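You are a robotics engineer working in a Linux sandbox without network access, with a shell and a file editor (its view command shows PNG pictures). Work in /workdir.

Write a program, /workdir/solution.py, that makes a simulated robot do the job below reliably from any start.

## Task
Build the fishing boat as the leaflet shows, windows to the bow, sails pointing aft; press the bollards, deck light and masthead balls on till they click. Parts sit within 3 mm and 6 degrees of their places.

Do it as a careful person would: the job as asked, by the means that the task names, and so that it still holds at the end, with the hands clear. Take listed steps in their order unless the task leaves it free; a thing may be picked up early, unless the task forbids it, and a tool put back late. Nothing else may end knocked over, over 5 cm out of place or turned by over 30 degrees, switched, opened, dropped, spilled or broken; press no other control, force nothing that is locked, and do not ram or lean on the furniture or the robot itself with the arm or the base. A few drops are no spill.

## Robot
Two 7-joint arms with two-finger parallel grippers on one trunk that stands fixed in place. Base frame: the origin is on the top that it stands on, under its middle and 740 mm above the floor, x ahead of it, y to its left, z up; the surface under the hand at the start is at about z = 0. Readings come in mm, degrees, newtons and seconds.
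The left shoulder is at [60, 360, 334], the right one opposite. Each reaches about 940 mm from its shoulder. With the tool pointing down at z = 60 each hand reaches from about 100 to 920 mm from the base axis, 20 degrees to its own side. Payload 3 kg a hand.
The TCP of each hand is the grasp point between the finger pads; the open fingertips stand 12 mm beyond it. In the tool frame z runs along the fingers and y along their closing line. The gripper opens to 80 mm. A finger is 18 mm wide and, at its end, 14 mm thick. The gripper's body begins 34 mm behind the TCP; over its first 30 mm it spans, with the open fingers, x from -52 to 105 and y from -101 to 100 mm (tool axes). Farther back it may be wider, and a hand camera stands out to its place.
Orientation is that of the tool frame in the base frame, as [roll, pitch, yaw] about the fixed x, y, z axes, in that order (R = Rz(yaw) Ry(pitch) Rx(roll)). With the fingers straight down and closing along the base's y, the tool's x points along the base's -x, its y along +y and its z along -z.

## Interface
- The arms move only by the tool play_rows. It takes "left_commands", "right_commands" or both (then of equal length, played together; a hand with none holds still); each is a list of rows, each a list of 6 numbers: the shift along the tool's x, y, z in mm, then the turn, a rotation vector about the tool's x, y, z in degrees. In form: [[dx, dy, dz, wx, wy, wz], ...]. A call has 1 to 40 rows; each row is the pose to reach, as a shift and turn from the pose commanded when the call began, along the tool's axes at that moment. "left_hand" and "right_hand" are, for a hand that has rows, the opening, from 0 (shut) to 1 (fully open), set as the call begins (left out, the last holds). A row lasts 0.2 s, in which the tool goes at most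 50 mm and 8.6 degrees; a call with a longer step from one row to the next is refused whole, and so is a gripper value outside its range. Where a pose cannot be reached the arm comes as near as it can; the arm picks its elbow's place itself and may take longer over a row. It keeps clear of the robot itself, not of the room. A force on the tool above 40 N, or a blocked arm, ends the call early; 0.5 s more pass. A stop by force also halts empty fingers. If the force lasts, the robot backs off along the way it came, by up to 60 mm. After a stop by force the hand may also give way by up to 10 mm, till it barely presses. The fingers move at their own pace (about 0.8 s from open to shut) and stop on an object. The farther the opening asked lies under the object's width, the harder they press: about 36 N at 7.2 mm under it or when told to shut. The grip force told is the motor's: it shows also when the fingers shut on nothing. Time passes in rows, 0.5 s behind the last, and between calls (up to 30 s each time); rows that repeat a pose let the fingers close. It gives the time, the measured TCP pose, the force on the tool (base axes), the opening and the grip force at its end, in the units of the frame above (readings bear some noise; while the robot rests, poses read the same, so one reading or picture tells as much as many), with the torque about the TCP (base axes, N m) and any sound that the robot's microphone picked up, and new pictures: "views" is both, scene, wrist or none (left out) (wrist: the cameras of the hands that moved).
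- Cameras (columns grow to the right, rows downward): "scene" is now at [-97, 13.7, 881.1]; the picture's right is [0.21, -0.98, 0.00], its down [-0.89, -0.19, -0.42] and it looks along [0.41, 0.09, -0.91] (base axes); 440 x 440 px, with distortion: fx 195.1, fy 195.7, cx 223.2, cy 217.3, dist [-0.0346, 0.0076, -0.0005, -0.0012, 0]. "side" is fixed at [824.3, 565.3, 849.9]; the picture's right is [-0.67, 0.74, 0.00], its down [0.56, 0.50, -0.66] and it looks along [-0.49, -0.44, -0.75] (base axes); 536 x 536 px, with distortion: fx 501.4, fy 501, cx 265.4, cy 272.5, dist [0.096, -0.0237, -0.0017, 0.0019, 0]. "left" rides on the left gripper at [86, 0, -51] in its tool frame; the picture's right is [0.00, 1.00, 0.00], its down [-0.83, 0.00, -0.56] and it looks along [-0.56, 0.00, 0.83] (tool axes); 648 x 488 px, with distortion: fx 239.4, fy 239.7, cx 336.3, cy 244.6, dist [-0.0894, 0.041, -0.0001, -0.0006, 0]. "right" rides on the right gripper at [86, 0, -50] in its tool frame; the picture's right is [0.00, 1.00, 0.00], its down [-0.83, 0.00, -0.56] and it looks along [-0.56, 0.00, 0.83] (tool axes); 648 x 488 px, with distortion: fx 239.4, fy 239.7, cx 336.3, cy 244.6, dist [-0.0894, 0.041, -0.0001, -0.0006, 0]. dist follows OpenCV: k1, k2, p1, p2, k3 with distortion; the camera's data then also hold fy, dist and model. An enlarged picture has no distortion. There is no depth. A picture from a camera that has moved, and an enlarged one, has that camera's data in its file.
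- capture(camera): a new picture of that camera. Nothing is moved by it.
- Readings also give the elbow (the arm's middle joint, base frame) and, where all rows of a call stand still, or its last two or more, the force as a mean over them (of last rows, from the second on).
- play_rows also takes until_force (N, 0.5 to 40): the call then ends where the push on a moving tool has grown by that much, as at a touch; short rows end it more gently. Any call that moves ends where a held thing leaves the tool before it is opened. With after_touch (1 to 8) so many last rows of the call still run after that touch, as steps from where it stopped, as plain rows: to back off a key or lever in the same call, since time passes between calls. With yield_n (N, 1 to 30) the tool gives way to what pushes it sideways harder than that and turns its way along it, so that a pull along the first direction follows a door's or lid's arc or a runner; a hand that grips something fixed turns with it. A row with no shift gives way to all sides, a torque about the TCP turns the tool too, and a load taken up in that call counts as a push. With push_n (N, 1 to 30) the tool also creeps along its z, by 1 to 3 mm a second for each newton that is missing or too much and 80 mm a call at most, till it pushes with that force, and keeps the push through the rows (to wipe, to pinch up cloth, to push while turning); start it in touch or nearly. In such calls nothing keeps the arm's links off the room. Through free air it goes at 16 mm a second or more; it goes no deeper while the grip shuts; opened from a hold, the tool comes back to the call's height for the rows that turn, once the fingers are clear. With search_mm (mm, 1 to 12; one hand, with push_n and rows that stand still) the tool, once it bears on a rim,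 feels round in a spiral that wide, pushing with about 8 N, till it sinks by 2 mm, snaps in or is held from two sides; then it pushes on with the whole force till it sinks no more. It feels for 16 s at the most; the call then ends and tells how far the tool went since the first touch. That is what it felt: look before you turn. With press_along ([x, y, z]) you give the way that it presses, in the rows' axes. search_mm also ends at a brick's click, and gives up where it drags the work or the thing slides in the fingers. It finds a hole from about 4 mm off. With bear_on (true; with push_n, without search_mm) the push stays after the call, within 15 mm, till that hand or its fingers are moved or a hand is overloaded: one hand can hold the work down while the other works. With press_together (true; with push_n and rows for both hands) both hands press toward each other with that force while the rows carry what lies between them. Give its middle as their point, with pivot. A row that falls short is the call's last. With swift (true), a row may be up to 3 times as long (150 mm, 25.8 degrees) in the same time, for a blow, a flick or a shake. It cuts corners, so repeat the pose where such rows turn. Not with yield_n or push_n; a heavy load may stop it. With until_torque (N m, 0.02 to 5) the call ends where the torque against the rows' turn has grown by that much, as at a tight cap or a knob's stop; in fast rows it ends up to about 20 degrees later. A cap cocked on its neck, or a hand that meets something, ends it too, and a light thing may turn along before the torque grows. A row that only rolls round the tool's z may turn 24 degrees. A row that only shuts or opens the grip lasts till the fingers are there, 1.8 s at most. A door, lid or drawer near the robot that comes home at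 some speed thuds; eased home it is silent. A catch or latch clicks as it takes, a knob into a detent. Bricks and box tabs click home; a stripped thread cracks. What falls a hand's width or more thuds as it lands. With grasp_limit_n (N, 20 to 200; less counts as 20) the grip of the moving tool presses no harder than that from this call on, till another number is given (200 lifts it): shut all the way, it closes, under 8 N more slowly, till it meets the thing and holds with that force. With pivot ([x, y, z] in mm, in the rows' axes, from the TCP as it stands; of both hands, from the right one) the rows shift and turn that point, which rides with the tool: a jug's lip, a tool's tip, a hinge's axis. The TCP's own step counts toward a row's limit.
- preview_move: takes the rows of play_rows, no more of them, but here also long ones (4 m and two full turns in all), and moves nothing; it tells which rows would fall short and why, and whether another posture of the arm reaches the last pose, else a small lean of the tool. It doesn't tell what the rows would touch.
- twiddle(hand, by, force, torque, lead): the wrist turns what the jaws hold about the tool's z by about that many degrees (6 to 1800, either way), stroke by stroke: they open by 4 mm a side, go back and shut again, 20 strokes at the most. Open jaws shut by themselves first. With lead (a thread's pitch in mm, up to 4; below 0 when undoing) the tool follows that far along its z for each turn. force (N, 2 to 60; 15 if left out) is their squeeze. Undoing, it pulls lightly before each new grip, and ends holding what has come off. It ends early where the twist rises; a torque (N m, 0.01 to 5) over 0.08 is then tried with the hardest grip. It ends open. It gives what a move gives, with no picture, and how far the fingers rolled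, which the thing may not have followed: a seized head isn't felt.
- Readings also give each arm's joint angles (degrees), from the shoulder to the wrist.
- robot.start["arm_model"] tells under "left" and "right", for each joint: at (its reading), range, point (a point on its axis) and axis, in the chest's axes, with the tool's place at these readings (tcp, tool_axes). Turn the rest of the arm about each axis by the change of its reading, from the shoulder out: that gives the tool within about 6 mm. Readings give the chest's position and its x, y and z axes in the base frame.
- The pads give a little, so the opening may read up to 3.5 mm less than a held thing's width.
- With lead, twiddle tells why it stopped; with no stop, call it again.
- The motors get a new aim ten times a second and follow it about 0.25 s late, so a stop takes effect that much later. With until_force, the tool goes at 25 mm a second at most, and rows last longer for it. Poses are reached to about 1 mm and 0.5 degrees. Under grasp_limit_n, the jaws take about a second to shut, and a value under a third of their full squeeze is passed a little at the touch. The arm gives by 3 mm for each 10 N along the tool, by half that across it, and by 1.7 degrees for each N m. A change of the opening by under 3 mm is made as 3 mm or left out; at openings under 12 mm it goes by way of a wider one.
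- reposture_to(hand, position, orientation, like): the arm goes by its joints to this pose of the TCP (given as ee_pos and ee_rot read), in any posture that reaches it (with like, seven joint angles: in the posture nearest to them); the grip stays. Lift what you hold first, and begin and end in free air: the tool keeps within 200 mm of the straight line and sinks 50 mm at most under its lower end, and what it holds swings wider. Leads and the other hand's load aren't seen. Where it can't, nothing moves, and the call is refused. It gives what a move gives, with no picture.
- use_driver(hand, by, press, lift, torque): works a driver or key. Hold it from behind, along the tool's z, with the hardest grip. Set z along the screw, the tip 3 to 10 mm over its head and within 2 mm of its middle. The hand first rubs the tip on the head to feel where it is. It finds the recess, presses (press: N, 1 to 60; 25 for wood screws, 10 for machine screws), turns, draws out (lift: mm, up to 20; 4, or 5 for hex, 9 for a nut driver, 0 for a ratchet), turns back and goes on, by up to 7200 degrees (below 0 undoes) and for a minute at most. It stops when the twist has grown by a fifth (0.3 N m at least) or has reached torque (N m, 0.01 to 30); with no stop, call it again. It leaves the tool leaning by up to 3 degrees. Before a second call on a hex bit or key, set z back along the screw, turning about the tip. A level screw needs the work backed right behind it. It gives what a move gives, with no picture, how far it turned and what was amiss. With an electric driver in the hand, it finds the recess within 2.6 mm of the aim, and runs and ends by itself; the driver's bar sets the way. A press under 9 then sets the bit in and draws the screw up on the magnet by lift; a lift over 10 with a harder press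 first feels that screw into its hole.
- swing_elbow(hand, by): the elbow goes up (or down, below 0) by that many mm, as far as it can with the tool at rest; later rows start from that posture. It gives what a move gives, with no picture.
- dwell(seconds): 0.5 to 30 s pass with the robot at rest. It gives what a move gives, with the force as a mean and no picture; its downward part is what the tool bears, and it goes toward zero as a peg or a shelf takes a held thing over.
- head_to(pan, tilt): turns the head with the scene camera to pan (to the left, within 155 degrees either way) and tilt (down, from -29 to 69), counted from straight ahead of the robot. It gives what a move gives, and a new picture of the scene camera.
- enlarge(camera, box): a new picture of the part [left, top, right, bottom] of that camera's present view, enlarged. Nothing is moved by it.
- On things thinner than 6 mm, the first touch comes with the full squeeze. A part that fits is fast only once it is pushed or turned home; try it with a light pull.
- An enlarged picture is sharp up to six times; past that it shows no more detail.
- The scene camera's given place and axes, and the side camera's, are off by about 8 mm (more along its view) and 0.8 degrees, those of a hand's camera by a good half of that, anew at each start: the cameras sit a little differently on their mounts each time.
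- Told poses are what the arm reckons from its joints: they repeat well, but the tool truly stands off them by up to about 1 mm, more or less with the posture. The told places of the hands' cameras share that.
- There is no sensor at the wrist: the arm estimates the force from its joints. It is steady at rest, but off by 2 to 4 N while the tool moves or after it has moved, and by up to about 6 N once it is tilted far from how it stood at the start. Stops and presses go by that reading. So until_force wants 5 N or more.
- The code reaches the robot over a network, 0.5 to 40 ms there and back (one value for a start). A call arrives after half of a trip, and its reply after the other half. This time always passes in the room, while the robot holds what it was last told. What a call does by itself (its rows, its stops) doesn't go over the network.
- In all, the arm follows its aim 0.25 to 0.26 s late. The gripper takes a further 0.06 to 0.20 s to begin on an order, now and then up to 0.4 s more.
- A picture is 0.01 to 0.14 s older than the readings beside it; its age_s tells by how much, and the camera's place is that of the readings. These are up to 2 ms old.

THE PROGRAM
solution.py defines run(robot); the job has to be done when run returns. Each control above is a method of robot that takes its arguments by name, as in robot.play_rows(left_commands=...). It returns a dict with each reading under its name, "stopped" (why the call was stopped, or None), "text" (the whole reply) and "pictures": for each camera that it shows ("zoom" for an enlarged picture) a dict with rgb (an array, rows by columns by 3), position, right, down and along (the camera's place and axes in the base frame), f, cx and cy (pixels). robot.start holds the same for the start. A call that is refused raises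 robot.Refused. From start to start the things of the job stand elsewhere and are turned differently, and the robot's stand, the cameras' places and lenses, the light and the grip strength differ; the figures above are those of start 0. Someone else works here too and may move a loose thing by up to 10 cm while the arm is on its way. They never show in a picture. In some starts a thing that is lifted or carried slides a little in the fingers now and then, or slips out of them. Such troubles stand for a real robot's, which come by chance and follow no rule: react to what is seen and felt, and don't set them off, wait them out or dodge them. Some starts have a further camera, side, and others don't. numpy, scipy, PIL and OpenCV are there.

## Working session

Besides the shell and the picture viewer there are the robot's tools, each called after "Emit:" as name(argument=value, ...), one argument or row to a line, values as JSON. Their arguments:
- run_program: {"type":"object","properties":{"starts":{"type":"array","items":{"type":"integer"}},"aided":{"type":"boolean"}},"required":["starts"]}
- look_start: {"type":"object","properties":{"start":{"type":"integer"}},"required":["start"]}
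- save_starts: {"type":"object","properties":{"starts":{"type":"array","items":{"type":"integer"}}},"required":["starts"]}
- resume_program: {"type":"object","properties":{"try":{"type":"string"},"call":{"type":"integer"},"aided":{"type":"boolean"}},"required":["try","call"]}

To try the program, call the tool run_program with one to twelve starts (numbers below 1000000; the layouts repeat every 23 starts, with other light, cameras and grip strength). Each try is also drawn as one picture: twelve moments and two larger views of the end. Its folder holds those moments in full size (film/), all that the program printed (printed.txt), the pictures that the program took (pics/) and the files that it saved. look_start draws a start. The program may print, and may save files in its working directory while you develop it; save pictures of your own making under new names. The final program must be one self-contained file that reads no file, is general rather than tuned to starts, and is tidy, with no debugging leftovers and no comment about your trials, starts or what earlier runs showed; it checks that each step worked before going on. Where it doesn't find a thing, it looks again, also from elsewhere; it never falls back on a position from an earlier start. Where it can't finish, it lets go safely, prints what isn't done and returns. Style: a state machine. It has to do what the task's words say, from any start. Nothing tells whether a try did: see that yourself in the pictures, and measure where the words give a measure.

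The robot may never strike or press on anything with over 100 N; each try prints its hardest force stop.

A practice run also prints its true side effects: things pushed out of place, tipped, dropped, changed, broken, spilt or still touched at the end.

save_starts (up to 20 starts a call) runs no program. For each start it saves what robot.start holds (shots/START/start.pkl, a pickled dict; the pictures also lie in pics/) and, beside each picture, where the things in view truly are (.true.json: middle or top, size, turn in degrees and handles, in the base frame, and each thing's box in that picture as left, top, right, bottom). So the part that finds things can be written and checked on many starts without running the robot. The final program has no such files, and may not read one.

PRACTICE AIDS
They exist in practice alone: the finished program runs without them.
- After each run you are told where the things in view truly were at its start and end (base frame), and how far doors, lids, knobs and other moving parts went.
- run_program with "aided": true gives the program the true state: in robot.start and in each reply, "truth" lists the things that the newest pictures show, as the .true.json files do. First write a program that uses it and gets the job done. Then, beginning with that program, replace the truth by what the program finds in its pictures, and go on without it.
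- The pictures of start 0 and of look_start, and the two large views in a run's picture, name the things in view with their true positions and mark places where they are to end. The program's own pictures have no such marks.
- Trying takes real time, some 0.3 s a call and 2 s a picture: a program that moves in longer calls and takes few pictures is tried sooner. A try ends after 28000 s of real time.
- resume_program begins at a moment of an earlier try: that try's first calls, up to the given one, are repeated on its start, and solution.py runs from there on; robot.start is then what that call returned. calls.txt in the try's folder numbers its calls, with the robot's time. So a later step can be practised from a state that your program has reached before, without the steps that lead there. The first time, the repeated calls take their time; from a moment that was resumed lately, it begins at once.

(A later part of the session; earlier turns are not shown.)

```bash
cd /workdir && cat src/f_world.py && sed -n 280,316p src/i_scout.py
```

```text
# ---------------------------------------------------------------- what stands in the arms' way

TRAVEL_ROOM = 20.0                                      # kept free round a travelling arm
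LEVERS = np.array([11, 11, 8, 9, 4, 4, 1.8])            # about how many mm a degree of each joint moves the hand


@dataclass(eq=False)
class Thing:
    """Something in the scene. `local` is its pose on its parent, or None while its place is unknown."""

    kind: Kind
    local: np.ndarray = None
    parent: "Thing" = None
    evidence: float = 0.0       # how many edge points bore out its pose

    @property
    def shape(self):
        return self.kind.shape

    @property
    def pose(self):
        if self.parent is None or self.local is None:
            return self.local
        return None if self.parent.pose is None else self.parent.pose @ self.local

    def put(self, pose, parent=None):
        self.local, self.parent = pose if parent is None else inverse(parent.pose) @ pose, parent


def fixture(solids, pose=np.eye(4)):
    return Thing(Kind(Shape(plain=solids, grain=5)), pose)


def separation(a, a_radii, b, b_radii):
    """The least gaps (n) between two sets of spheres whose centres are (n, i, 3) and (n or 1, j, 3)."""
    squares = np.sum(a ** 2, -1)[:, :, None] + np.sum(b ** 2, -1)[:, None] - 2 * a @ b.transpose(0, 2, 1)
    return (np.sqrt(np.maximum(squares, 0)) - a_radii[:, None] - b_radii).min((1, 2))


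class World:
    """The robot, the room and the things on the table, as far as they are known."""

    def __init__(self, start):
        self.arms = [Arm(name, start) for name in ("right", "left")]
        self.postures, self.openings = {}, {}
        self.trails = {arm: [] for arm in self.arms}     # postures that each arm has lately passed through
        self.refused = {arm: [] for arm in self.arms}    # postures that have proved to be of no use
        head = np.asarray(start["pictures"]["scene"]["position"], float)
        post = np.linspace(circle(22, 100, count=12), circle(40, head[2], head[0], head[1], count=12), 4)
        base = [lathe([(74, 0), (70, 70), (58, 140)]), block(165, 194, 0, 20, -72), block(150, 150, 0, 85, -55)]
        self.fixtures = [*(fixture(base, frame(arm.shoulder * [1, 1, 0])) for arm in self.arms),
                         fixture([lathe([(53, 0), (53, 36), (36, 86)]), block(168, 58, 85, 103, -11), post[:3]])]
        # What the robot takes for its own body, as upright rods with round ends: x, y, radius, bottom, top.
        rods = np.array([(0, 0, 74, 78, 78), (-50, 0, 74, 78, 78), (0, 0, 66, 138, 138), (0, 0, 55, 138, 205)])
        self.body = [(0, 0, 8, 0, 600), *(rod + [*arm.shoulder[:2], 0, 0, 0] for arm in self.arms for rod in rods)]
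        self.head = fixture([post[2:], block(160, 160, head[2] - 80, head[2] + 80, head[0], head[1])])
        self.hull, self.rack, self.leaflet = Thing(HULL), Thing(RACK), Thing(LEAFLET)
        self.parts = {step: Thing(step.kind, frame(step.racked), self.rack) if step.racked else Thing(step.kind)
                      for step in STEPS}
        self.clutter = []
        self.table = np.array([[-100.0, -600.0], [750.0, 600.0]])    # its near right and far left corners
        self.unknown = 230.0                                         # things not yet seen may stand this high

    @property
    def complete(self):
        """Whether the place of every part is known."""
        return all(part.pose is not None for part in self.parts.values())

    def things(self, skip=()):
        every = [self.head, *self.fixtures, *self.clutter, self.hull, self.rack, self.leaflet, *self.parts.values()]
        return [thing for thing in every if thing not in skip and thing.pose is not None]

    def riders(self, thing):
        """The thing and all that it carries."""
        return [thing, *(rider for part in self.parts.values() if part.parent is thing for rider in self.riders(part))]

    def seat(self, step):
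        """Where a step's part is to sit: on the hull, or on the part that carries it."""
        if step.on is None:
            return self.hull.pose @ frame(step.seat)
        return self.parts[step.on].pose @ frame(np.subtract(step.seat, step.on.seat))

    def other(self, arm):
        return self.arms[1 - self.arms.index(arm)]

    def on_table(self, points, inset=0.0):
        return np.all((points[..., :2] > self.table[0] + inset) & (points[..., :2] < self.table[1] - inset), -1)

    def screens(self, skip=()):
        """The things as (shape, pose)."""
        return [(thing.shape, thing.pose) for thing in self.things([self.head, *skip])]

    @contextlib.contextmanager
    def supposing(self, places):
        """For a while, has the parts stand elsewhere: places is {part: (pose, parent)}."""
        before = {part: (part.local, part.parent) for part in places}
        for part, place in places.items():
            part.put(*place)
        try:
            yield
        finally:
            for part in places:
                part.local, part.parent = before[part]

    def beads(self, arm, with_hand=True):
        """An arm as it stands, as a screen."""
        spheres = arm.spheres[(arm.spheres["jaw"] == 0) & (with_hand | (arm.spheres["link"] < TOOL - 1))]
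        return Beads(arm.centres(self.postures[arm], spheres)[0], spheres["radius"]), np.eye(4)

    def clearance(self, points, reach, skip=()):
        """The distance from each point to the nearest thing, up to the reach."""
        found = np.array(np.broadcast_to(reach, len(points)), float)
        around = (points - found[:, None]).T.copy(), (points + found[:, None]).T.copy()
        lowest, highest = around[0].min(1, initial=np.inf), around[1].max(1, initial=-np.inf)
        for thing in self.things(skip):
            pose, shape = thing.pose, thing.shape
            middle, half = carry(pose, shape.middle), np.abs(pose[:3, :3]) @ (shape.high - shape.middle)
            if np.all((lowest < middle + half) & (highest > middle - half)):
                near = np.all((around[0] < (middle + half)[:, None]) & (around[1] > (middle - half)[:, None]), 0)
                found[near] = np.minimum(found[near], shape.distance(carry(inverse(pose), points[near])))
        return found

    def room(self, centres, spheres, skip=(), enough=TRAVEL_ROOM):
        """The least gap that each set of spheres has to spare, up to `enough`; below 0 it is too near to something."""
        need = spheres["radius"] + spheres["room"]
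        x, y, z = np.moveaxis(centres, -1, 0)
        reach = np.tile(need + enough, len(centres))
        free = self.clearance(centres.reshape(-1, 3), reach, skip).reshape(z.shape)
        room = np.min([free, z - self.unknown, self.table[1, 0] - x, self.table[1, 1] - y], 0) - need
        for rod_x, rod_y, radius, bottom, top in self.body:
            apart = np.sqrt((x - rod_x) ** 2 + (y - rod_y) ** 2 + (z - np.clip(z, bottom, top)) ** 2) - radius
            room = np.minimum(room, apart - spheres["radius"] - spheres["berth"])
        return room.min(1, initial=enough)

    def arm_room(self, arm, q, spheres, skip=(), idle=None):
        """The room that the spheres have in each posture, the other arm as it stands or in the posture `idle`."""
        link, radii, shy = spheres["link"], spheres["radius"], spheres["radius"] + spheres["berth"]
        centres = arm.centres(q, spheres)
        other = self.other(arm)
        beside = other.centres(self.postures[other] if idle is None else idle, other.bulk)
        big = (radii > 6) | (spheres["room"] == 0)
        room = np.minimum(self.room(centres[:, link > 1], spheres[link > 1], skip),
                          separation(centres[:, big], shy[big], beside, other.bulk["radius"] + 6))
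        upper, fore, hand = link < 3, link == 4, big & (link == TOOL)
        wrist = big & (link > 3) & ((link > 4) | (spheres["at"][:, 2] > -100))
        folds = np.min([(self.table[1, 1] - centres[:, link < 2, 1] - (radii + spheres["room"])[link < 2]).min(1),
                        separation(centres[:, wrist], shy[wrist], centres[:, upper], radii[upper] + 4),
                        separation(centres[:, hand], radii[hand], centres[:, fore], radii[fore] - 4)], 0)
        return np.where(folds < 0, np.minimum(folds, room), room)

    def forget_refusals(self):
        self.refused = {arm: [] for arm in self.arms}

    def untried(self, arm, q, apart):
        """Which postures lie that many degrees from all that have proved to be of no use."""
        return np.all(np.abs(q[:, None] - np.reshape(self.refused[arm], (-1, 7))).max(2) > apart, 1)


class Router:
    """Finds an arm's way to a posture, straight in the joints from stop to stop.

    It grows a tree of postures from either end till the two meet, and makes do with less room as it goes on.
    """

    STRIDE = 22.0       # mm between the postures that are checked

    def __init__(self, world, arm, goal, spheres, skip=()):
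        self.world, self.arm, self.spheres, self.skip = world, arm, spheres, skip
        self.ends = np.array([world.postures[arm], goal])
        self.tools = np.array([arm.tool(q) for q in self.ends])
        self.end_room = world.arm_room(arm, self.ends, spheres, skip)
        self.trees = [[[q]] for q in self.ends]     # for each end, the ways that lead away from it
        self.patience = 1.0                         # falls to 0, where the arm barely gets through
        self.random = np.random.default_rng(0)

    def passable(self, q):
        """Which postures have the room that the arm should have gained since it left either end."""
        away = np.linalg.norm(self.arm.links(q)[1][:, TOOL, None] - self.tools[:, :3, 3], axis=2)
        slope, most = 0.01 + 0.14 * self.patience, 3 + (TRAVEL_ROOM - 4.5) * self.patience
        needed = np.minimum((self.end_room - 1.5 + slope * away).min(1), most)
        return ((self.world.arm_room(self.arm, q, self.spheres, self.skip) >= needed) & (self.arm.slack(q) > 0)
                & (self.world.untried(self.arm, q, 8) | (away[:, 0] < 20)))

    def clear(self, a, b):
        line = np.linspace(a, b, 3 + int(np.abs(a - b) @ LEVERS / self.STRIDE))
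        return self.passable(line[2::5]).all() and self.passable(line).all()

    def lifted(self, end):
        """Postures with the hand straight above where it is at that end."""
        found = [self.ends[end]]
        for height in np.arange(30, 250, 30):
            found.append(self.arm.follow(found[-1], shifted(self.tools[end], height * UP)[None])[0])
        return [q for q in found[2::2] if self.arm.slack(q) > 2]

    def grow(self, end, aims, strides=12):
        """Extends a tree from its nearest postures towards the aims, each as far as the way is free."""
        tree = self.trees[end]
        tips = np.array([way[-1] for way in tree])
        nearest = (np.abs(aims[:, None] - tips) @ LEVERS).argmin(1)
        lengths = np.maximum(np.abs(aims - tips[nearest]) @ LEVERS / self.STRIDE, 1)
        ways, reached = np.arange(len(aims)), tips[nearest]
        for stride in range(1, strides + 1):
            ways = ways[lengths[ways] > stride - 1]
            if len(ways):
                q = aims[ways] + (tips[nearest] - aims)[ways] * np.maximum(1 - stride / lengths[ways, None], 0)
                free = self.passable(q)
                ways = ways[free]
                reached[ways] = q[free]
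        tree += [[*tree[k], q] for k, q in zip(nearest, reached) if np.any(q != tips[k])]

    def aims(self, end, count):
        """Random postures: near a tree, near the other tree, and with the hand high in front."""
        own, other = (np.array([tree[k][-1] for k in self.random.integers(len(tree), size=count)])
                      for tree in (self.trees[end], self.trees[1 - end]))
        aims = np.where(self.random.random(own.shape) < self.random.random((count, 1)), other, own)
        aims[::3, :4] = 0, -10, 0, 90
        aims += self.random.normal(0, 30, aims.shape) * (self.random.random(aims.shape) < 0.5)
        return np.clip(aims, self.arm.low + 4, self.arm.high - 4)

    def shortened(self, stops):
        route, at = [], 0
        while at < len(stops) - 1:
            at = next((k for k in range(len(stops) - 1, at + 1, -1) if self.clear(stops[at], stops[k])), at + 1)
            route.append(stops[at])
        return route

    def find(self):
        """The stops after the present posture, or None."""
        failed = set()
        for attempt in range(45):
            self.patience = min(max(1.3 - attempt / 12, 0), 1)
            for end in (0, 1) if attempt else ():
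                trail = self.world.trails[self.arm] * (1 - end)
                first = np.reshape(self.lifted(end) + trail, (-1, 7))
                self.grow(end, *((first, 40) if attempt == 1 else (self.aims(end, 30),)))
            a, b = (np.array([way[-1] for way in tree]) for tree in self.trees)
            apart = np.abs(a[:, None] - b) @ LEVERS
            for i, j in failed:
                apart[i, j] = np.inf
            for _ in range(min(apart.size - len(failed), 10)):
                i, j = np.unravel_index(apart.argmin(), apart.shape)
                if self.clear(a[i], b[j]):
                    return self.shortened(self.trees[0][i] + self.trees[1][j][::-1])
                failed.add((i, j))
                apart[i, j] = np.inf
                apart[i] *= 1.3
                apart[:, j] *= 1.3
        return None
        for part in self.loose(hand):
            if part.pose is not None and np.linalg.norm(part.pose[:3, 3] - view.eye) < 450:
                points = carry(part.pose, (part.shape.corners + part.shape.middle) / 2)
                shown = view.shows(points, self.world.screens([part]), 3)
                if shown.mean() > 0.7 and view.sample(view.mask("table"), points[shown]).mean() > 0.8:
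                    part.local = None

    def patches(self, view, foreign, floor, counts):
        """A halved picture's patches of a part's size, of the floor's points that count: (point, radius)."""
        where = np.argwhere(foreign)
        points = view.ground(2.0 * where[:, ::-1], floor + SPOT_HEIGHT * bool(floor))
        rays = points - view.eye
        asked = np.linalg.norm(rays[:, :2], axis=1) < -1.6 * rays[:, 2]
        asked[asked] = counts(points[asked])
        asked[asked] = view.shows(points[asked], self.world.screens(), 3.5)
        foreign[tuple(where.T)] = asked
        labels, count = ndimage.label(ndimage.binary_dilation(foreign))
        found = []
        for label in range(1, count + 1):
            pixels = 2.0 * np.argwhere(foreign & (labels == label))[:, ::-1]
            points = view.ground(pixels, floor + SPOT_HEIGHT)
            point = (points.min(0) + points.max(0)) / 2
            pixel = 2 * (point - view.eye) @ view.pose[:3, 2] / view.focal[0]
            breadth = pixel + 4 * np.sqrt(abs(np.linalg.eigvalsh(np.cov(points[:, :2].T, bias=True))[0]))
            radius = np.linalg.norm(points - point, axis=1).max()
            if len(points) * pixel ** 2 > 45 and breadth > 7 and radius < 95 and view.within(pixels, 6).all():
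                found.append((point, radius))
        return sorted(found, key=lambda spot: -spot[1])

    def spots(self, view):
        """What may be a part: on the table, anything unknown; on the boat and the rack, a lost part's colour."""
        world = self.world
        found = self.patches(view, ~view.mask("table")[::2, ::2], 0.0, lambda points: world.on_table(points, 8))
        for step, (thing, floor) in itertools.product(self.missing(), ((world.hull, DECK), (world.rack, RACK_TOP))):
            coloured = ndimage.binary_opening(view.mask(step.kind.colours[0]), np.ones((4, 4)))[::2, ::2]
            found += self.patches(view, coloured, floor, lambda points, under=thing: screened(
                4000 * UP, points - (SPOT_HEIGHT + 4) * UP, [(under.shape, under.pose)], -2))
```

```bash
cd /workdir && cat src/d_kit.py src/b_shapes.py
```

```text
# ---------------------------------------------------------------- the kit, and the leaflet's steps
# A part's own axes: z up from its underside, x towards the bow once it is fitted.

DECK = 62.0
DECK_WIDTHS = [(-180.8, 41.2), (-160, 44.9), (-140, 48.05), (-120, 50.55), (-100, 52.65), (-80, 54.3), (-60, 55.4),
               (-40, 56.1), (-20, 56.45), (0, 56.5), (20, 56.2), (40, 55.2), (60, 53.35), (80, 50.3), (100, 45.5),
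               (120, 38.75), (140, 29.8), (160, 18.1), (170, 11.2), (182.6, 1.5)]
DECK_EDGE = np.array(DECK_WIDTHS + [(x, -y) for x, y in DECK_WIDTHS[::-1]])
RAIL_EDGE = DECK_EDGE * [1.009, 1.0] + np.sign(DECK_EDGE) * [0.0, 1.8]
WINCH_PEG, FORE_SOCKET, HOLD = 140.6, 102.6, 31.6                           # places along the hull
SQUARE_POST, ROUND_POST, AFT_SOCKET, STERN_PEGS = -43, -90, -135.6, -164.6
RACK_TOP = 12.0
# The turns in which a part can rest on a table.
STANDS, UPENDED, LIES, ON_STERN = (0, 0, 0), (180, 0, 0), (0, 90, 0), (0, -90, 0)
ON_PORT, ON_STARBOARD, ON_LEECH = (-90, 0, 0), (90, 0, 0), (0, -119, 0)
BOX_WAYS = (STANDS, LIES, UPENDED, ON_PORT)


def peg(radius, bottom, top, x=0.0, y=0.0):
    return lathe([(radius, bottom), (radius, top - 0.9), (radius - 0.9, top)], x, y)


def hull_shape():
    solids = [lathe([(10.5, DECK), (10.5, 85)], FORE_SOCKET), lathe([(10.5, DECK), (10.5, 97)], AFT_SOCKET),
              peg(4, DECK, 80, WINCH_PEG), peg(4, DECK, 120, ROUND_POST), block(8, 8, DECK, 126, SQUARE_POST),
              peg(2.95, 126, 136, SQUARE_POST), peg(3, DECK, 71, STERN_PEGS, 26), peg(3, DECK, 71, STERN_PEGS, -26),
              block(79.6, 54, DECK, 69.5, HOLD)]
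    marks = [circle(5.4, 85, FORE_SOCKET), circle(5.4, 97, AFT_SOCKET), prism(DECK_EDGE, 0, DECK)[1],
             prism(RAIL_EDGE, 0, DECK)[1], *(rectangle(34.4, 46.5, 69.5, HOLD + x) for x in (19, -19))]
    return Shape(solids, marks, [prism(RAIL_EDGE, 0, DECK), block(230, 110, 0, 10)])


def rack_shape():
    sockets = [lathe([(11, RACK_TOP), (11, 37)], x, 35) for x in (75, -75)]
    pegs = [lathe([(4.5, RACK_TOP), (4.5, 62)], x, -35) for x in (75, -40)]
    return Shape([block(210, 119.4, 0, RACK_TOP - 0.6), *sockets], plain=pegs, step=2)


def wheelhouse_shape():
    sides = [rectangle(15.6, 13, y, 9, 20)[:, [0, 2, 1]] for y in (23, -23)]
    front = [rectangle(11.5, 13, 20, y, 20)[:, [2, 0, 1]] for y in (-13.6, 0, 13.6)]
    return Shape([block(40, 46, 0, 32)], [rectangle(8.9, 8.9, 32), *sides, *front])


def rigged_mast_shape(bottom, top):
    """A mast's head over the sleeve of a sail, which reaches from `bottom` to `top`."""
    return Shape([lathe([(8, bottom), (8, top)]), peg(5, top, 130), peg(2.9, 130, 139.6)], [circle(6.3, top)], step=0.5)


@dataclass
class Side:
    """Where the pads can bear on a part."""

    axes: np.ndarray        # y runs across the part
    width: float
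    length: float           # along x; 0 if it is round
    heights: tuple          # the range along z in which the pads find a hold
    holds: tuple            # the heights at which to grip it, the best first
    bite: float = 4.5       # how much of that range the pads have to cover


@dataclass(eq=False)
class Kind:
    """What parts of one make share."""

    shape: Shape
    colours: tuple = ()             # its main colour first
    period: float = 0.0             # a turn that leaves it looking the same; 0: it is round
    widths: tuple = ()              # between the fingers along its y and its x; just one if they grip it by a round
    holds: tuple = ()               # heights at which to grip it, the best first
    grippable: tuple = (0, 0)       # the heights between which the pads find a hold
    skews: tuple = (0,)             # by how much the fingers may be turned round it
    clicks: bool = False
    pegged: bool = True             # a peg or socket keeps it upright on the boat
    ways: tuple = (STANDS, LIES, UPENDED)   # how it can rest on a table, the likeliest first
    edgewise: tuple = ()            # further sides, to take it by when it lies flat
    flip: tuple = ()                # the turn about its middle that swaps its ends, if their outlines are alike
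    tokens: tuple = ()              # spots of another colour that tell those ends apart: (middle, outward normal)

    @property
    def swivels(self):
        """Whether it can turn on its peg and in the fingers, although it matters how it is turned."""
        return self.period > 0 and len(self.widths) == 1

    def flipped(self, pose):
        return pose @ frame(self.shape.middle, rotation=spin(self.flip)) @ frame(-self.shape.middle)

    def sides(self):
        (width, length), height = (*self.widths, 0)[:2], self.shape.high[2]
        sides = [*(Side(frame(yaw=skew), width, length, self.grippable, self.holds) for skew in self.skews),
                 Side(frame(yaw=90), length, width, self.grippable, self.holds),
                 Side(frame(height / 2 * UP, rotation=spin(ON_STARBOARD)), height, 0, (-2.5, 2.5), (2.5,))]
        return tuple(side for side in sides if 0 < side.width <= 72)

    def rests(self):
        """For each of its ways, once it has settled: (pose with its middle over the origin, period)."""
        rests = []
        for way in self.ways:
            poses = [frame(rotation=spin([0, slope, 0]) @ spin(way)) @ frame(-self.shape.middle)
                     for slope in span(20 * (way != STANDS), 0.5)]
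            poses = [shifted(pose, -carry(pose, self.shape.corners)[:, 2].min() * UP) for pose in poses]
            rests.append((min(poses, key=lambda pose: carry(pose, self.shape.middle)[2]),
                          self.period if way in (STANDS, UPENDED) else 360))
        return rests


def lamp(colour):
    return Kind(Shape([lathe([(6.5, 0), (6.5, 12.4), (3.8, 16.7)])], step=0.6), (colour,),
                widths=(13,), holds=(10.5,), grippable=(0, 12))


def sail(colour, height, foot, head, holds):
    web = plate([(-7, 6), (-foot, 7), head, (-7, height - 2)], -1.5, 1.5)
    x, z = head
    by_head = Side(frame([(8 + x) / 2, 0, 0], 90), 8 - x, 0, (z - 5, z + 5), (z,), bite=10)
    return Kind(Shape([lathe([(8, 0), (8, height)]), web], [circle(6.3, height)]), (colour,), 360, (16,), holds,
                (0, height), (0, 22, -22), ways=(ON_PORT, ON_STARBOARD, ON_LEECH), edgewise=(by_head,))


def fish_load(colour):
    corner = circle(1.8, 0, count=12)[:4, :2] + [14.1, 20]
    outline = np.concatenate([corner, corner[::-1] * [-1, 1], -corner, corner[::-1] * [1, -1]])
    return Kind(Shape([prism(outline, 0, 24)], [rectangle(28.6, 40.3, 24)]), (colour, "white"), 180,
                (44, 32), (19, 22), (0, 24), pegged=False, ways=BOX_WAYS,
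                flip=UPENDED, tokens=[((x, 0, 20), UP) for x in (-9, 0, 9)])


HULL = Kind(hull_shape(), ("wood", "white", "black"), 360)
RACK = Kind(rack_shape(), ("wood", "white"), 360)
LEAFLET = Kind(Shape([plate([(0, 0), (153, 262), (156, 260), (4, 0)], -213, 213)],
                     plain=[plate([(4, 0), (156, 260), (200, 0)], -213, 213)], step=4, grain=6), ("white",), 360)
WINCH = Kind(Shape([lathe([(11, 0), (11, 3)]), lathe([(10.9, 3), (10.9, 19)]), lathe([(11, 19), (11, 22)])],
                   [circle(5.15, 22)]), ("moss", "wood", "black"),
             widths=(22,), holds=(13, 16), grippable=(0, 22), ways=(STANDS, LIES), flip=UPENDED)
BOLLARD = Kind(Shape([lathe([(6.4, 0), (6.4, 8.3)]), lathe([(6.4, 8.3), (7.5, 15.4), (5.8, 17), (1.5, 18.2)])],
                     step=0.6),
               ("black",), widths=(15,), holds=(11, 13), grippable=(0, 16), clicks=True)
DECKHOUSE = Kind(Shape([block(89.6, 53.6, 0, 26)], [rectangle(9, 9, 26, x) for x in (23.5, -23.5)]), ("white",),
                 180, (54, 90), (20, 25), (0, 26), ways=BOX_WAYS, flip=UPENDED)
SMOKESTACK = Kind(Shape([lathe([(12.4, 0), (12.4, 46)]), lathe([(12.6, 27.4), (12.6, 37.6)])], [circle(4.8, 46)]),
                  ("black", "white"), widths=(25,), holds=(34, 40), grippable=(0, 46))
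WHEELHOUSE = Kind(wheelhouse_shape(), ("gold", "black"), 360, (46, 40), (22, 28), (0, 32),
                  ways=(*BOX_WAYS, ON_STARBOARD, ON_STERN), flip=(0, 0, 180),
                  tokens=(*(((20, y, 20), (1, 0, 0)) for y in (-13.6, 0, 13.6)),
                          *(((9, 23 * side, 20), (0, side, 0)) for side in (1, -1))))
ROOF = Kind(Shape([block(45.4, 57.4, 0, 7.8), *(peg(2.6, 7.8, 15, 0, y) for y in (20.5, -20.5))],
                  [rectangle(8.9, 8.9, 7.8)]), ("red",), 180, (58, 46), (9,), (0, 8), ways=(STANDS, UPENDED),
            flip=UPENDED, tokens=[((0, y, 14), UP) for y in (20.5, -20.5)])
DECK_LIGHT = Kind(Shape([lathe([(8, 0), (8, 14.2), (6.7, 17), (5, 19), (1.5, 20)])], [circle(4, 0)], step=0.6),
                  ("gold",), widths=(16,), holds=(11, 13), grippable=(0, 15), clicks=True, ways=(LIES, STANDS))
MAST = Kind(Shape([peg(5, 18.2, 130), peg(2.9, 130, 139.6)], plain=[lathe([(5, 0), (5, 18.2)])]),
            ("wood", "black"), widths=(10,), holds=(112, 122), grippable=(0, 130), ways=(LIES, STANDS),
            flip=UPENDED, tokens=[(5 * way + 14 * UP, way) for way in circle(1, 0, count=4)])
COLLAR = Kind(Shape([peg(9.6, 0, 15.8)], [circle(6.3, 15.8)], step=0.6), ("gold", "black"),
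              widths=(19,), holds=(10,), grippable=(0, 16), ways=(STANDS, LIES), flip=UPENDED)
ORANGE_SAIL = sail("orange", 85, 78, (-43, 71), (76, 82))
WHITE_SAIL = sail("white", 72, 56, (-31, 59.5), (66, 72))
BALL = Kind(Shape([lathe([(7.4, 0), (7.4, 10.4), (5.7, 14.2), (2, 16.5)])], step=0.6), ("blue",),
            widths=(15,), holds=(10,), grippable=(0, 11), clicks=True)


@dataclass(eq=False)
class Step:
    """A part and its seat on the hull."""

    name: str
    kind: Kind
    seat: tuple                     # (x, y, z) of the part's underside, in the hull's axes
    slide: float                    # how far above its seat it meets the peg or socket
    racked: tuple = None            # where on the rack it is kept, for those that are
    on: "Step" = None               # the part that it is set on, if that is not the hull
    early: tuple = (0,)             # how far above its seat it may be let go, to slide down by itself


CABIN_ROOF = Step("cabin roof", ROOF, (SQUARE_POST, 0, 120), 16)
FORE_MAST = Step("fore mast", MAST, (FORE_SOCKET, 0, DECK), 23, (75, 35, RACK_TOP))
AFT_MAST = Step("aft mast", MAST, (AFT_SOCKET, 0, DECK), 35, (-75, 35, RACK_TOP))
STEPS = [
    Step("winch drum", WINCH, (WINCH_PEG, 0, DECK), 18),
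    Step("port bollard", BOLLARD, (STERN_PEGS, 26, DECK), 9),
    Step("starboard bollard", BOLLARD, (STERN_PEGS, -26, DECK), 9),
    Step("orange fish load", fish_load("orange"), (HOLD + 19, 0, DECK), 7.5),
    Step("teal fish load", fish_load("teal"), (HOLD - 19, 0, DECK), 7.5),
    Step("deckhouse", DECKHOUSE, ((SQUARE_POST + ROUND_POST) / 2, 0, DECK), 74),
    Step("smokestack", SMOKESTACK, (ROUND_POST, 0, 88), 32),
    Step("wheelhouse", WHEELHOUSE, (SQUARE_POST, 0, 88), 48),
    CABIN_ROOF,
    Step("deck light", DECK_LIGHT, (SQUARE_POST, 0, 128), 8),
    Step("red side lamp", lamp("red"), (SQUARE_POST, 20.5, 128), 7, on=CABIN_ROOF),
    Step("green side lamp", lamp("green"), (SQUARE_POST, -20.5, 128), 7, on=CABIN_ROOF),
    FORE_MAST,
    AFT_MAST,
    Step("mast collar", COLLAR, (FORE_SOCKET, 0, 85), 117, on=FORE_MAST, early=(0, 15, 30, 45, 60, 75)),
    Step("orange sail", ORANGE_SAIL, (FORE_SOCKET, 0, 101), 101, (75, -35, RACK_TOP), FORE_MAST),
    Step("white sail", WHITE_SAIL, (AFT_SOCKET, 0, 97), 105, (-40, -35, RACK_TOP), AFT_MAST, (0, 3, 6, 10)),
    Step("fore masthead ball", BALL, (FORE_SOCKET, 0, 192), 10, on=FORE_MAST),
    Step("aft masthead ball", BALL, (AFT_SOCKET, 0, 192), 10, on=AFT_MAST),
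]

# ---------------------------------------------------------------- solid models

FIELD_MARGIN = 24.0     # a shape's table of distances reaches this far beyond it


def circle(radius, z, x=0.0, y=0.0, count=32):
    around = np.arange(count) * 2 * math.pi / count
    return np.c_[x + radius * np.cos(around), y + radius * np.sin(around), np.full(count, float(z))]


def rectangle(length, width, z, x=0.0, y=0.0):
    return np.array([[x + a * length / 2, y + b * width / 2, z] for a, b in ((1, 1), (-1, 1), (-1, -1), (1, -1))])


def lathe(profile, x=0.0, y=0.0):
    """A convex solid of revolution, as a stack of rings, from (radius, z) pairs."""
    return np.array([circle(radius, z, x, y) for radius, z in profile])


def block(length, width, bottom, top, x=0.0, y=0.0):
    return np.array([rectangle(length, width, bottom, x, y), rectangle(length, width, top, x, y)])


def prism(polygon, bottom, top):
    """An upright solid over a convex polygon of (x, y) corners."""
    return np.array([[[x, y, z] for x, y in polygon] for z in (bottom, top)], float)


def plate(polygon, near, far):
    """A solid between two values of y, over a convex polygon of (x, z) corners."""
    return prism(polygon, near, far)[..., [0, 2, 1]]


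class Shape:
    """Convex solids, each a stack of rings, and closed lines (marks) drawn on them.

    Cameras look for the edges of the solids and for the marks; `plain` solids only hide things and take up room.
    """

    def __init__(self, solids=(), marks=(), plain=(), step=1.0, grain=2.5):
        self.solids = [*solids, *plain]
        self.grain = grain
        self.corners = np.concatenate([rings.reshape(-1, 3) for rings in self.solids])
        self.low, self.high = self.corners.min(0), self.corners.max(0)
        self.middle, self.radius = (self.low + self.high) / 2, np.linalg.norm(self.high - self.low) / 2
        self.planes = []
        edges = [self._add_solid(rings) for rings in self.solids][:len(solids)]
        edges += [(line, np.roll(line, -1, 0), 0 * line, 0 * line) for line in marks]
        if edges:
            start, end, face_a, face_b = (np.concatenate(column) for column in zip(*edges))
            count = np.maximum(1, np.round(np.linalg.norm(end - start, axis=1) / step)).astype(int)
            edge = np.repeat(np.arange(len(start)), count)
            along = np.concatenate([(np.arange(n) + 0.5) / n for n in count])
            self.points = start[edge] + along[:, None] * (end - start)[edge]
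            self.tangents = unit(end - start)[edge]
            self.face_a, self.face_b = face_a[edge], face_b[edge]
            self.crease = np.sum(self.face_a * self.face_b, 1) < math.cos(math.radians(40))

    def _add_solid(self, rings):
        """Notes the solid's bounding planes; returns its edges, with the normals of the two faces at each."""
        ahead = np.roll(rings, -1, 1)
        middle = rings.mean((0, 1))
        sides = unit(np.cross(ahead[1:] - rings[:-1], rings[1:] - ahead[:-1]))
        sides *= np.sign(np.sum(sides * (rings[1:] - middle), -1, keepdims=True))
        cap = unit(np.cross(rings[0] - rings[0].mean(0), ahead[0] - rings[0].mean(0)).sum(0))
        cap = np.tile(cap * np.sign(cap @ (rings[-1, 0] - rings[0, 0])), (1, rings.shape[1], 1))
        normals = np.concatenate([sides.reshape(-1, 3), -cap[0, :1], cap[0, :1]])
        corners = rings.reshape(-1, 3)
        radius = np.linalg.norm(corners - middle, axis=1).max()
        self.planes.append((normals, (corners @ normals.T).max(0), middle, radius))
        faces = np.concatenate([-cap, sides, cap])
        pairs = ((rings, rings[:-1]), (ahead, rings[1:]), (faces[:-1], np.roll(sides, 1, 1)), (faces[1:], sides))
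        return [np.concatenate([a.reshape(-1, 3), b.reshape(-1, 3)]) for a, b in pairs]

    def outline(self, eye):
        """Indices of the edge points that are a rim or a crease from this eye (in the shape's axes)."""
        rays = eye - self.points
        a, b = np.sum(rays * self.face_a, 1), np.sum(rays * self.face_b, 1)
        return np.flatnonzero((a * b < 0) | (self.crease & (a >= 0) & (b >= 0)))

    def hides(self, eye, points, margin=-0.15):
        """Which points lie behind or inside the shape, grown by the margin."""
        hidden = np.zeros(len(points), bool)
        rays = eye - points
        directions = unit(rays)
        for normals, offsets, middle, radius in self.planes:
            along = directions @ (eye - middle)
            near = np.flatnonzero((np.sum((eye - middle) ** 2) - along ** 2 < (radius + abs(margin)) ** 2) & ~hidden)
            if len(near):
                rate = rays[near] @ normals.T
                rate[np.abs(rate) < 1e-9] = 1e-9
                reach = (offsets + margin - points[near] @ normals.T) / rate
                enters = np.where(rate < 0, reach, 0).max(1).clip(0)
                hidden[near] = enters < np.where(rate > 0, reach, 1).min(1)
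        return hidden

    def surface(self, spacing):
        """Points about that far apart on all faces."""
        found = []
        for rings in self.solids:
            ends = [np.tile(ring.mean(0), (1, len(ring), 1)) for ring in rings[[0, -1]]]
            stack = np.concatenate([ends[0], rings, ends[1]])
            for a, b in itertools.pairwise(stack):
                strips = np.linspace(a, b, 2 + int(np.linalg.norm(a - b, axis=1).max() / spacing))
                ahead = np.roll(strips, -1, 1)
                found.append(np.linspace(strips, ahead, 2 + int(np.abs(strips - ahead).max() / spacing)).reshape(-1, 3))
        found = np.concatenate(found)
        return found[np.unique(np.round(found / (0.7 * spacing)), axis=0, return_index=True)[1]]

    def _field(self):
        """The distance to the surface, in cells, on a grid round the shape."""
        points = (self.surface(0.8 * self.grain) - self.low + FIELD_MARGIN) / self.grain
        owner = np.full(np.ceil((self.high - self.low + 2 * FIELD_MARGIN) / self.grain).astype(int) + 1, -1, np.int32)
        owner[tuple(points.round().astype(int).T)] = np.arange(len(points))
        owner = owner[tuple(ndimage.distance_transform_edt(owner < 0, return_distances=False, return_indices=True))]
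        nodes = np.indices(owner.shape, sparse=True)
        return np.sqrt(sum((nodes[k] - points[owner, k]) ** 2 for k in range(3))).astype(np.float32)

    def distance(self, points):
        """From each point to the surface; beyond the grid, somewhat less."""
        inside = np.clip(points, self.low - FIELD_MARGIN, self.high + FIELD_MARGIN)
        cells = (inside - self.low + FIELD_MARGIN) / self.grain
        within = self.grain * ndimage.map_coordinates(self._field, cells.T, order=1, mode="nearest")
        beyond = np.abs(points - inside)
        return np.sqrt(within ** 2 + np.sum(beyond * (beyond + 2 * FIELD_MARGIN), 1))


@dataclass
class Beads:
    """Spheres that stand in for an arm where it hides things."""

    centres: np.ndarray
    radii: np.ndarray

    def hides(self, eye, points, margin=0.0):
        to, radii = self.centres - eye, self.radii + 2 + margin
        outside = np.linalg.norm(to, axis=1) > radii
        to, radii = to[outside], radii[outside]
        along = np.clip(unit(points - eye) @ to.T, 0, np.linalg.norm(points - eye, axis=1)[:, None])
        return np.any(np.sum(to ** 2, 1) - along ** 2 < radii ** 2, 1)


def screened(eye, points, screens, margin=0.0):
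    """Which points the screens, given as (shape, pose), hide from the eye."""
    hidden = np.zeros(len(points), bool)
    for shape, pose in screens:
        into = inverse(pose)
        hidden[~hidden] = shape.hides(carry(into, eye), carry(into, points[~hidden]), margin)
    return hidden
```

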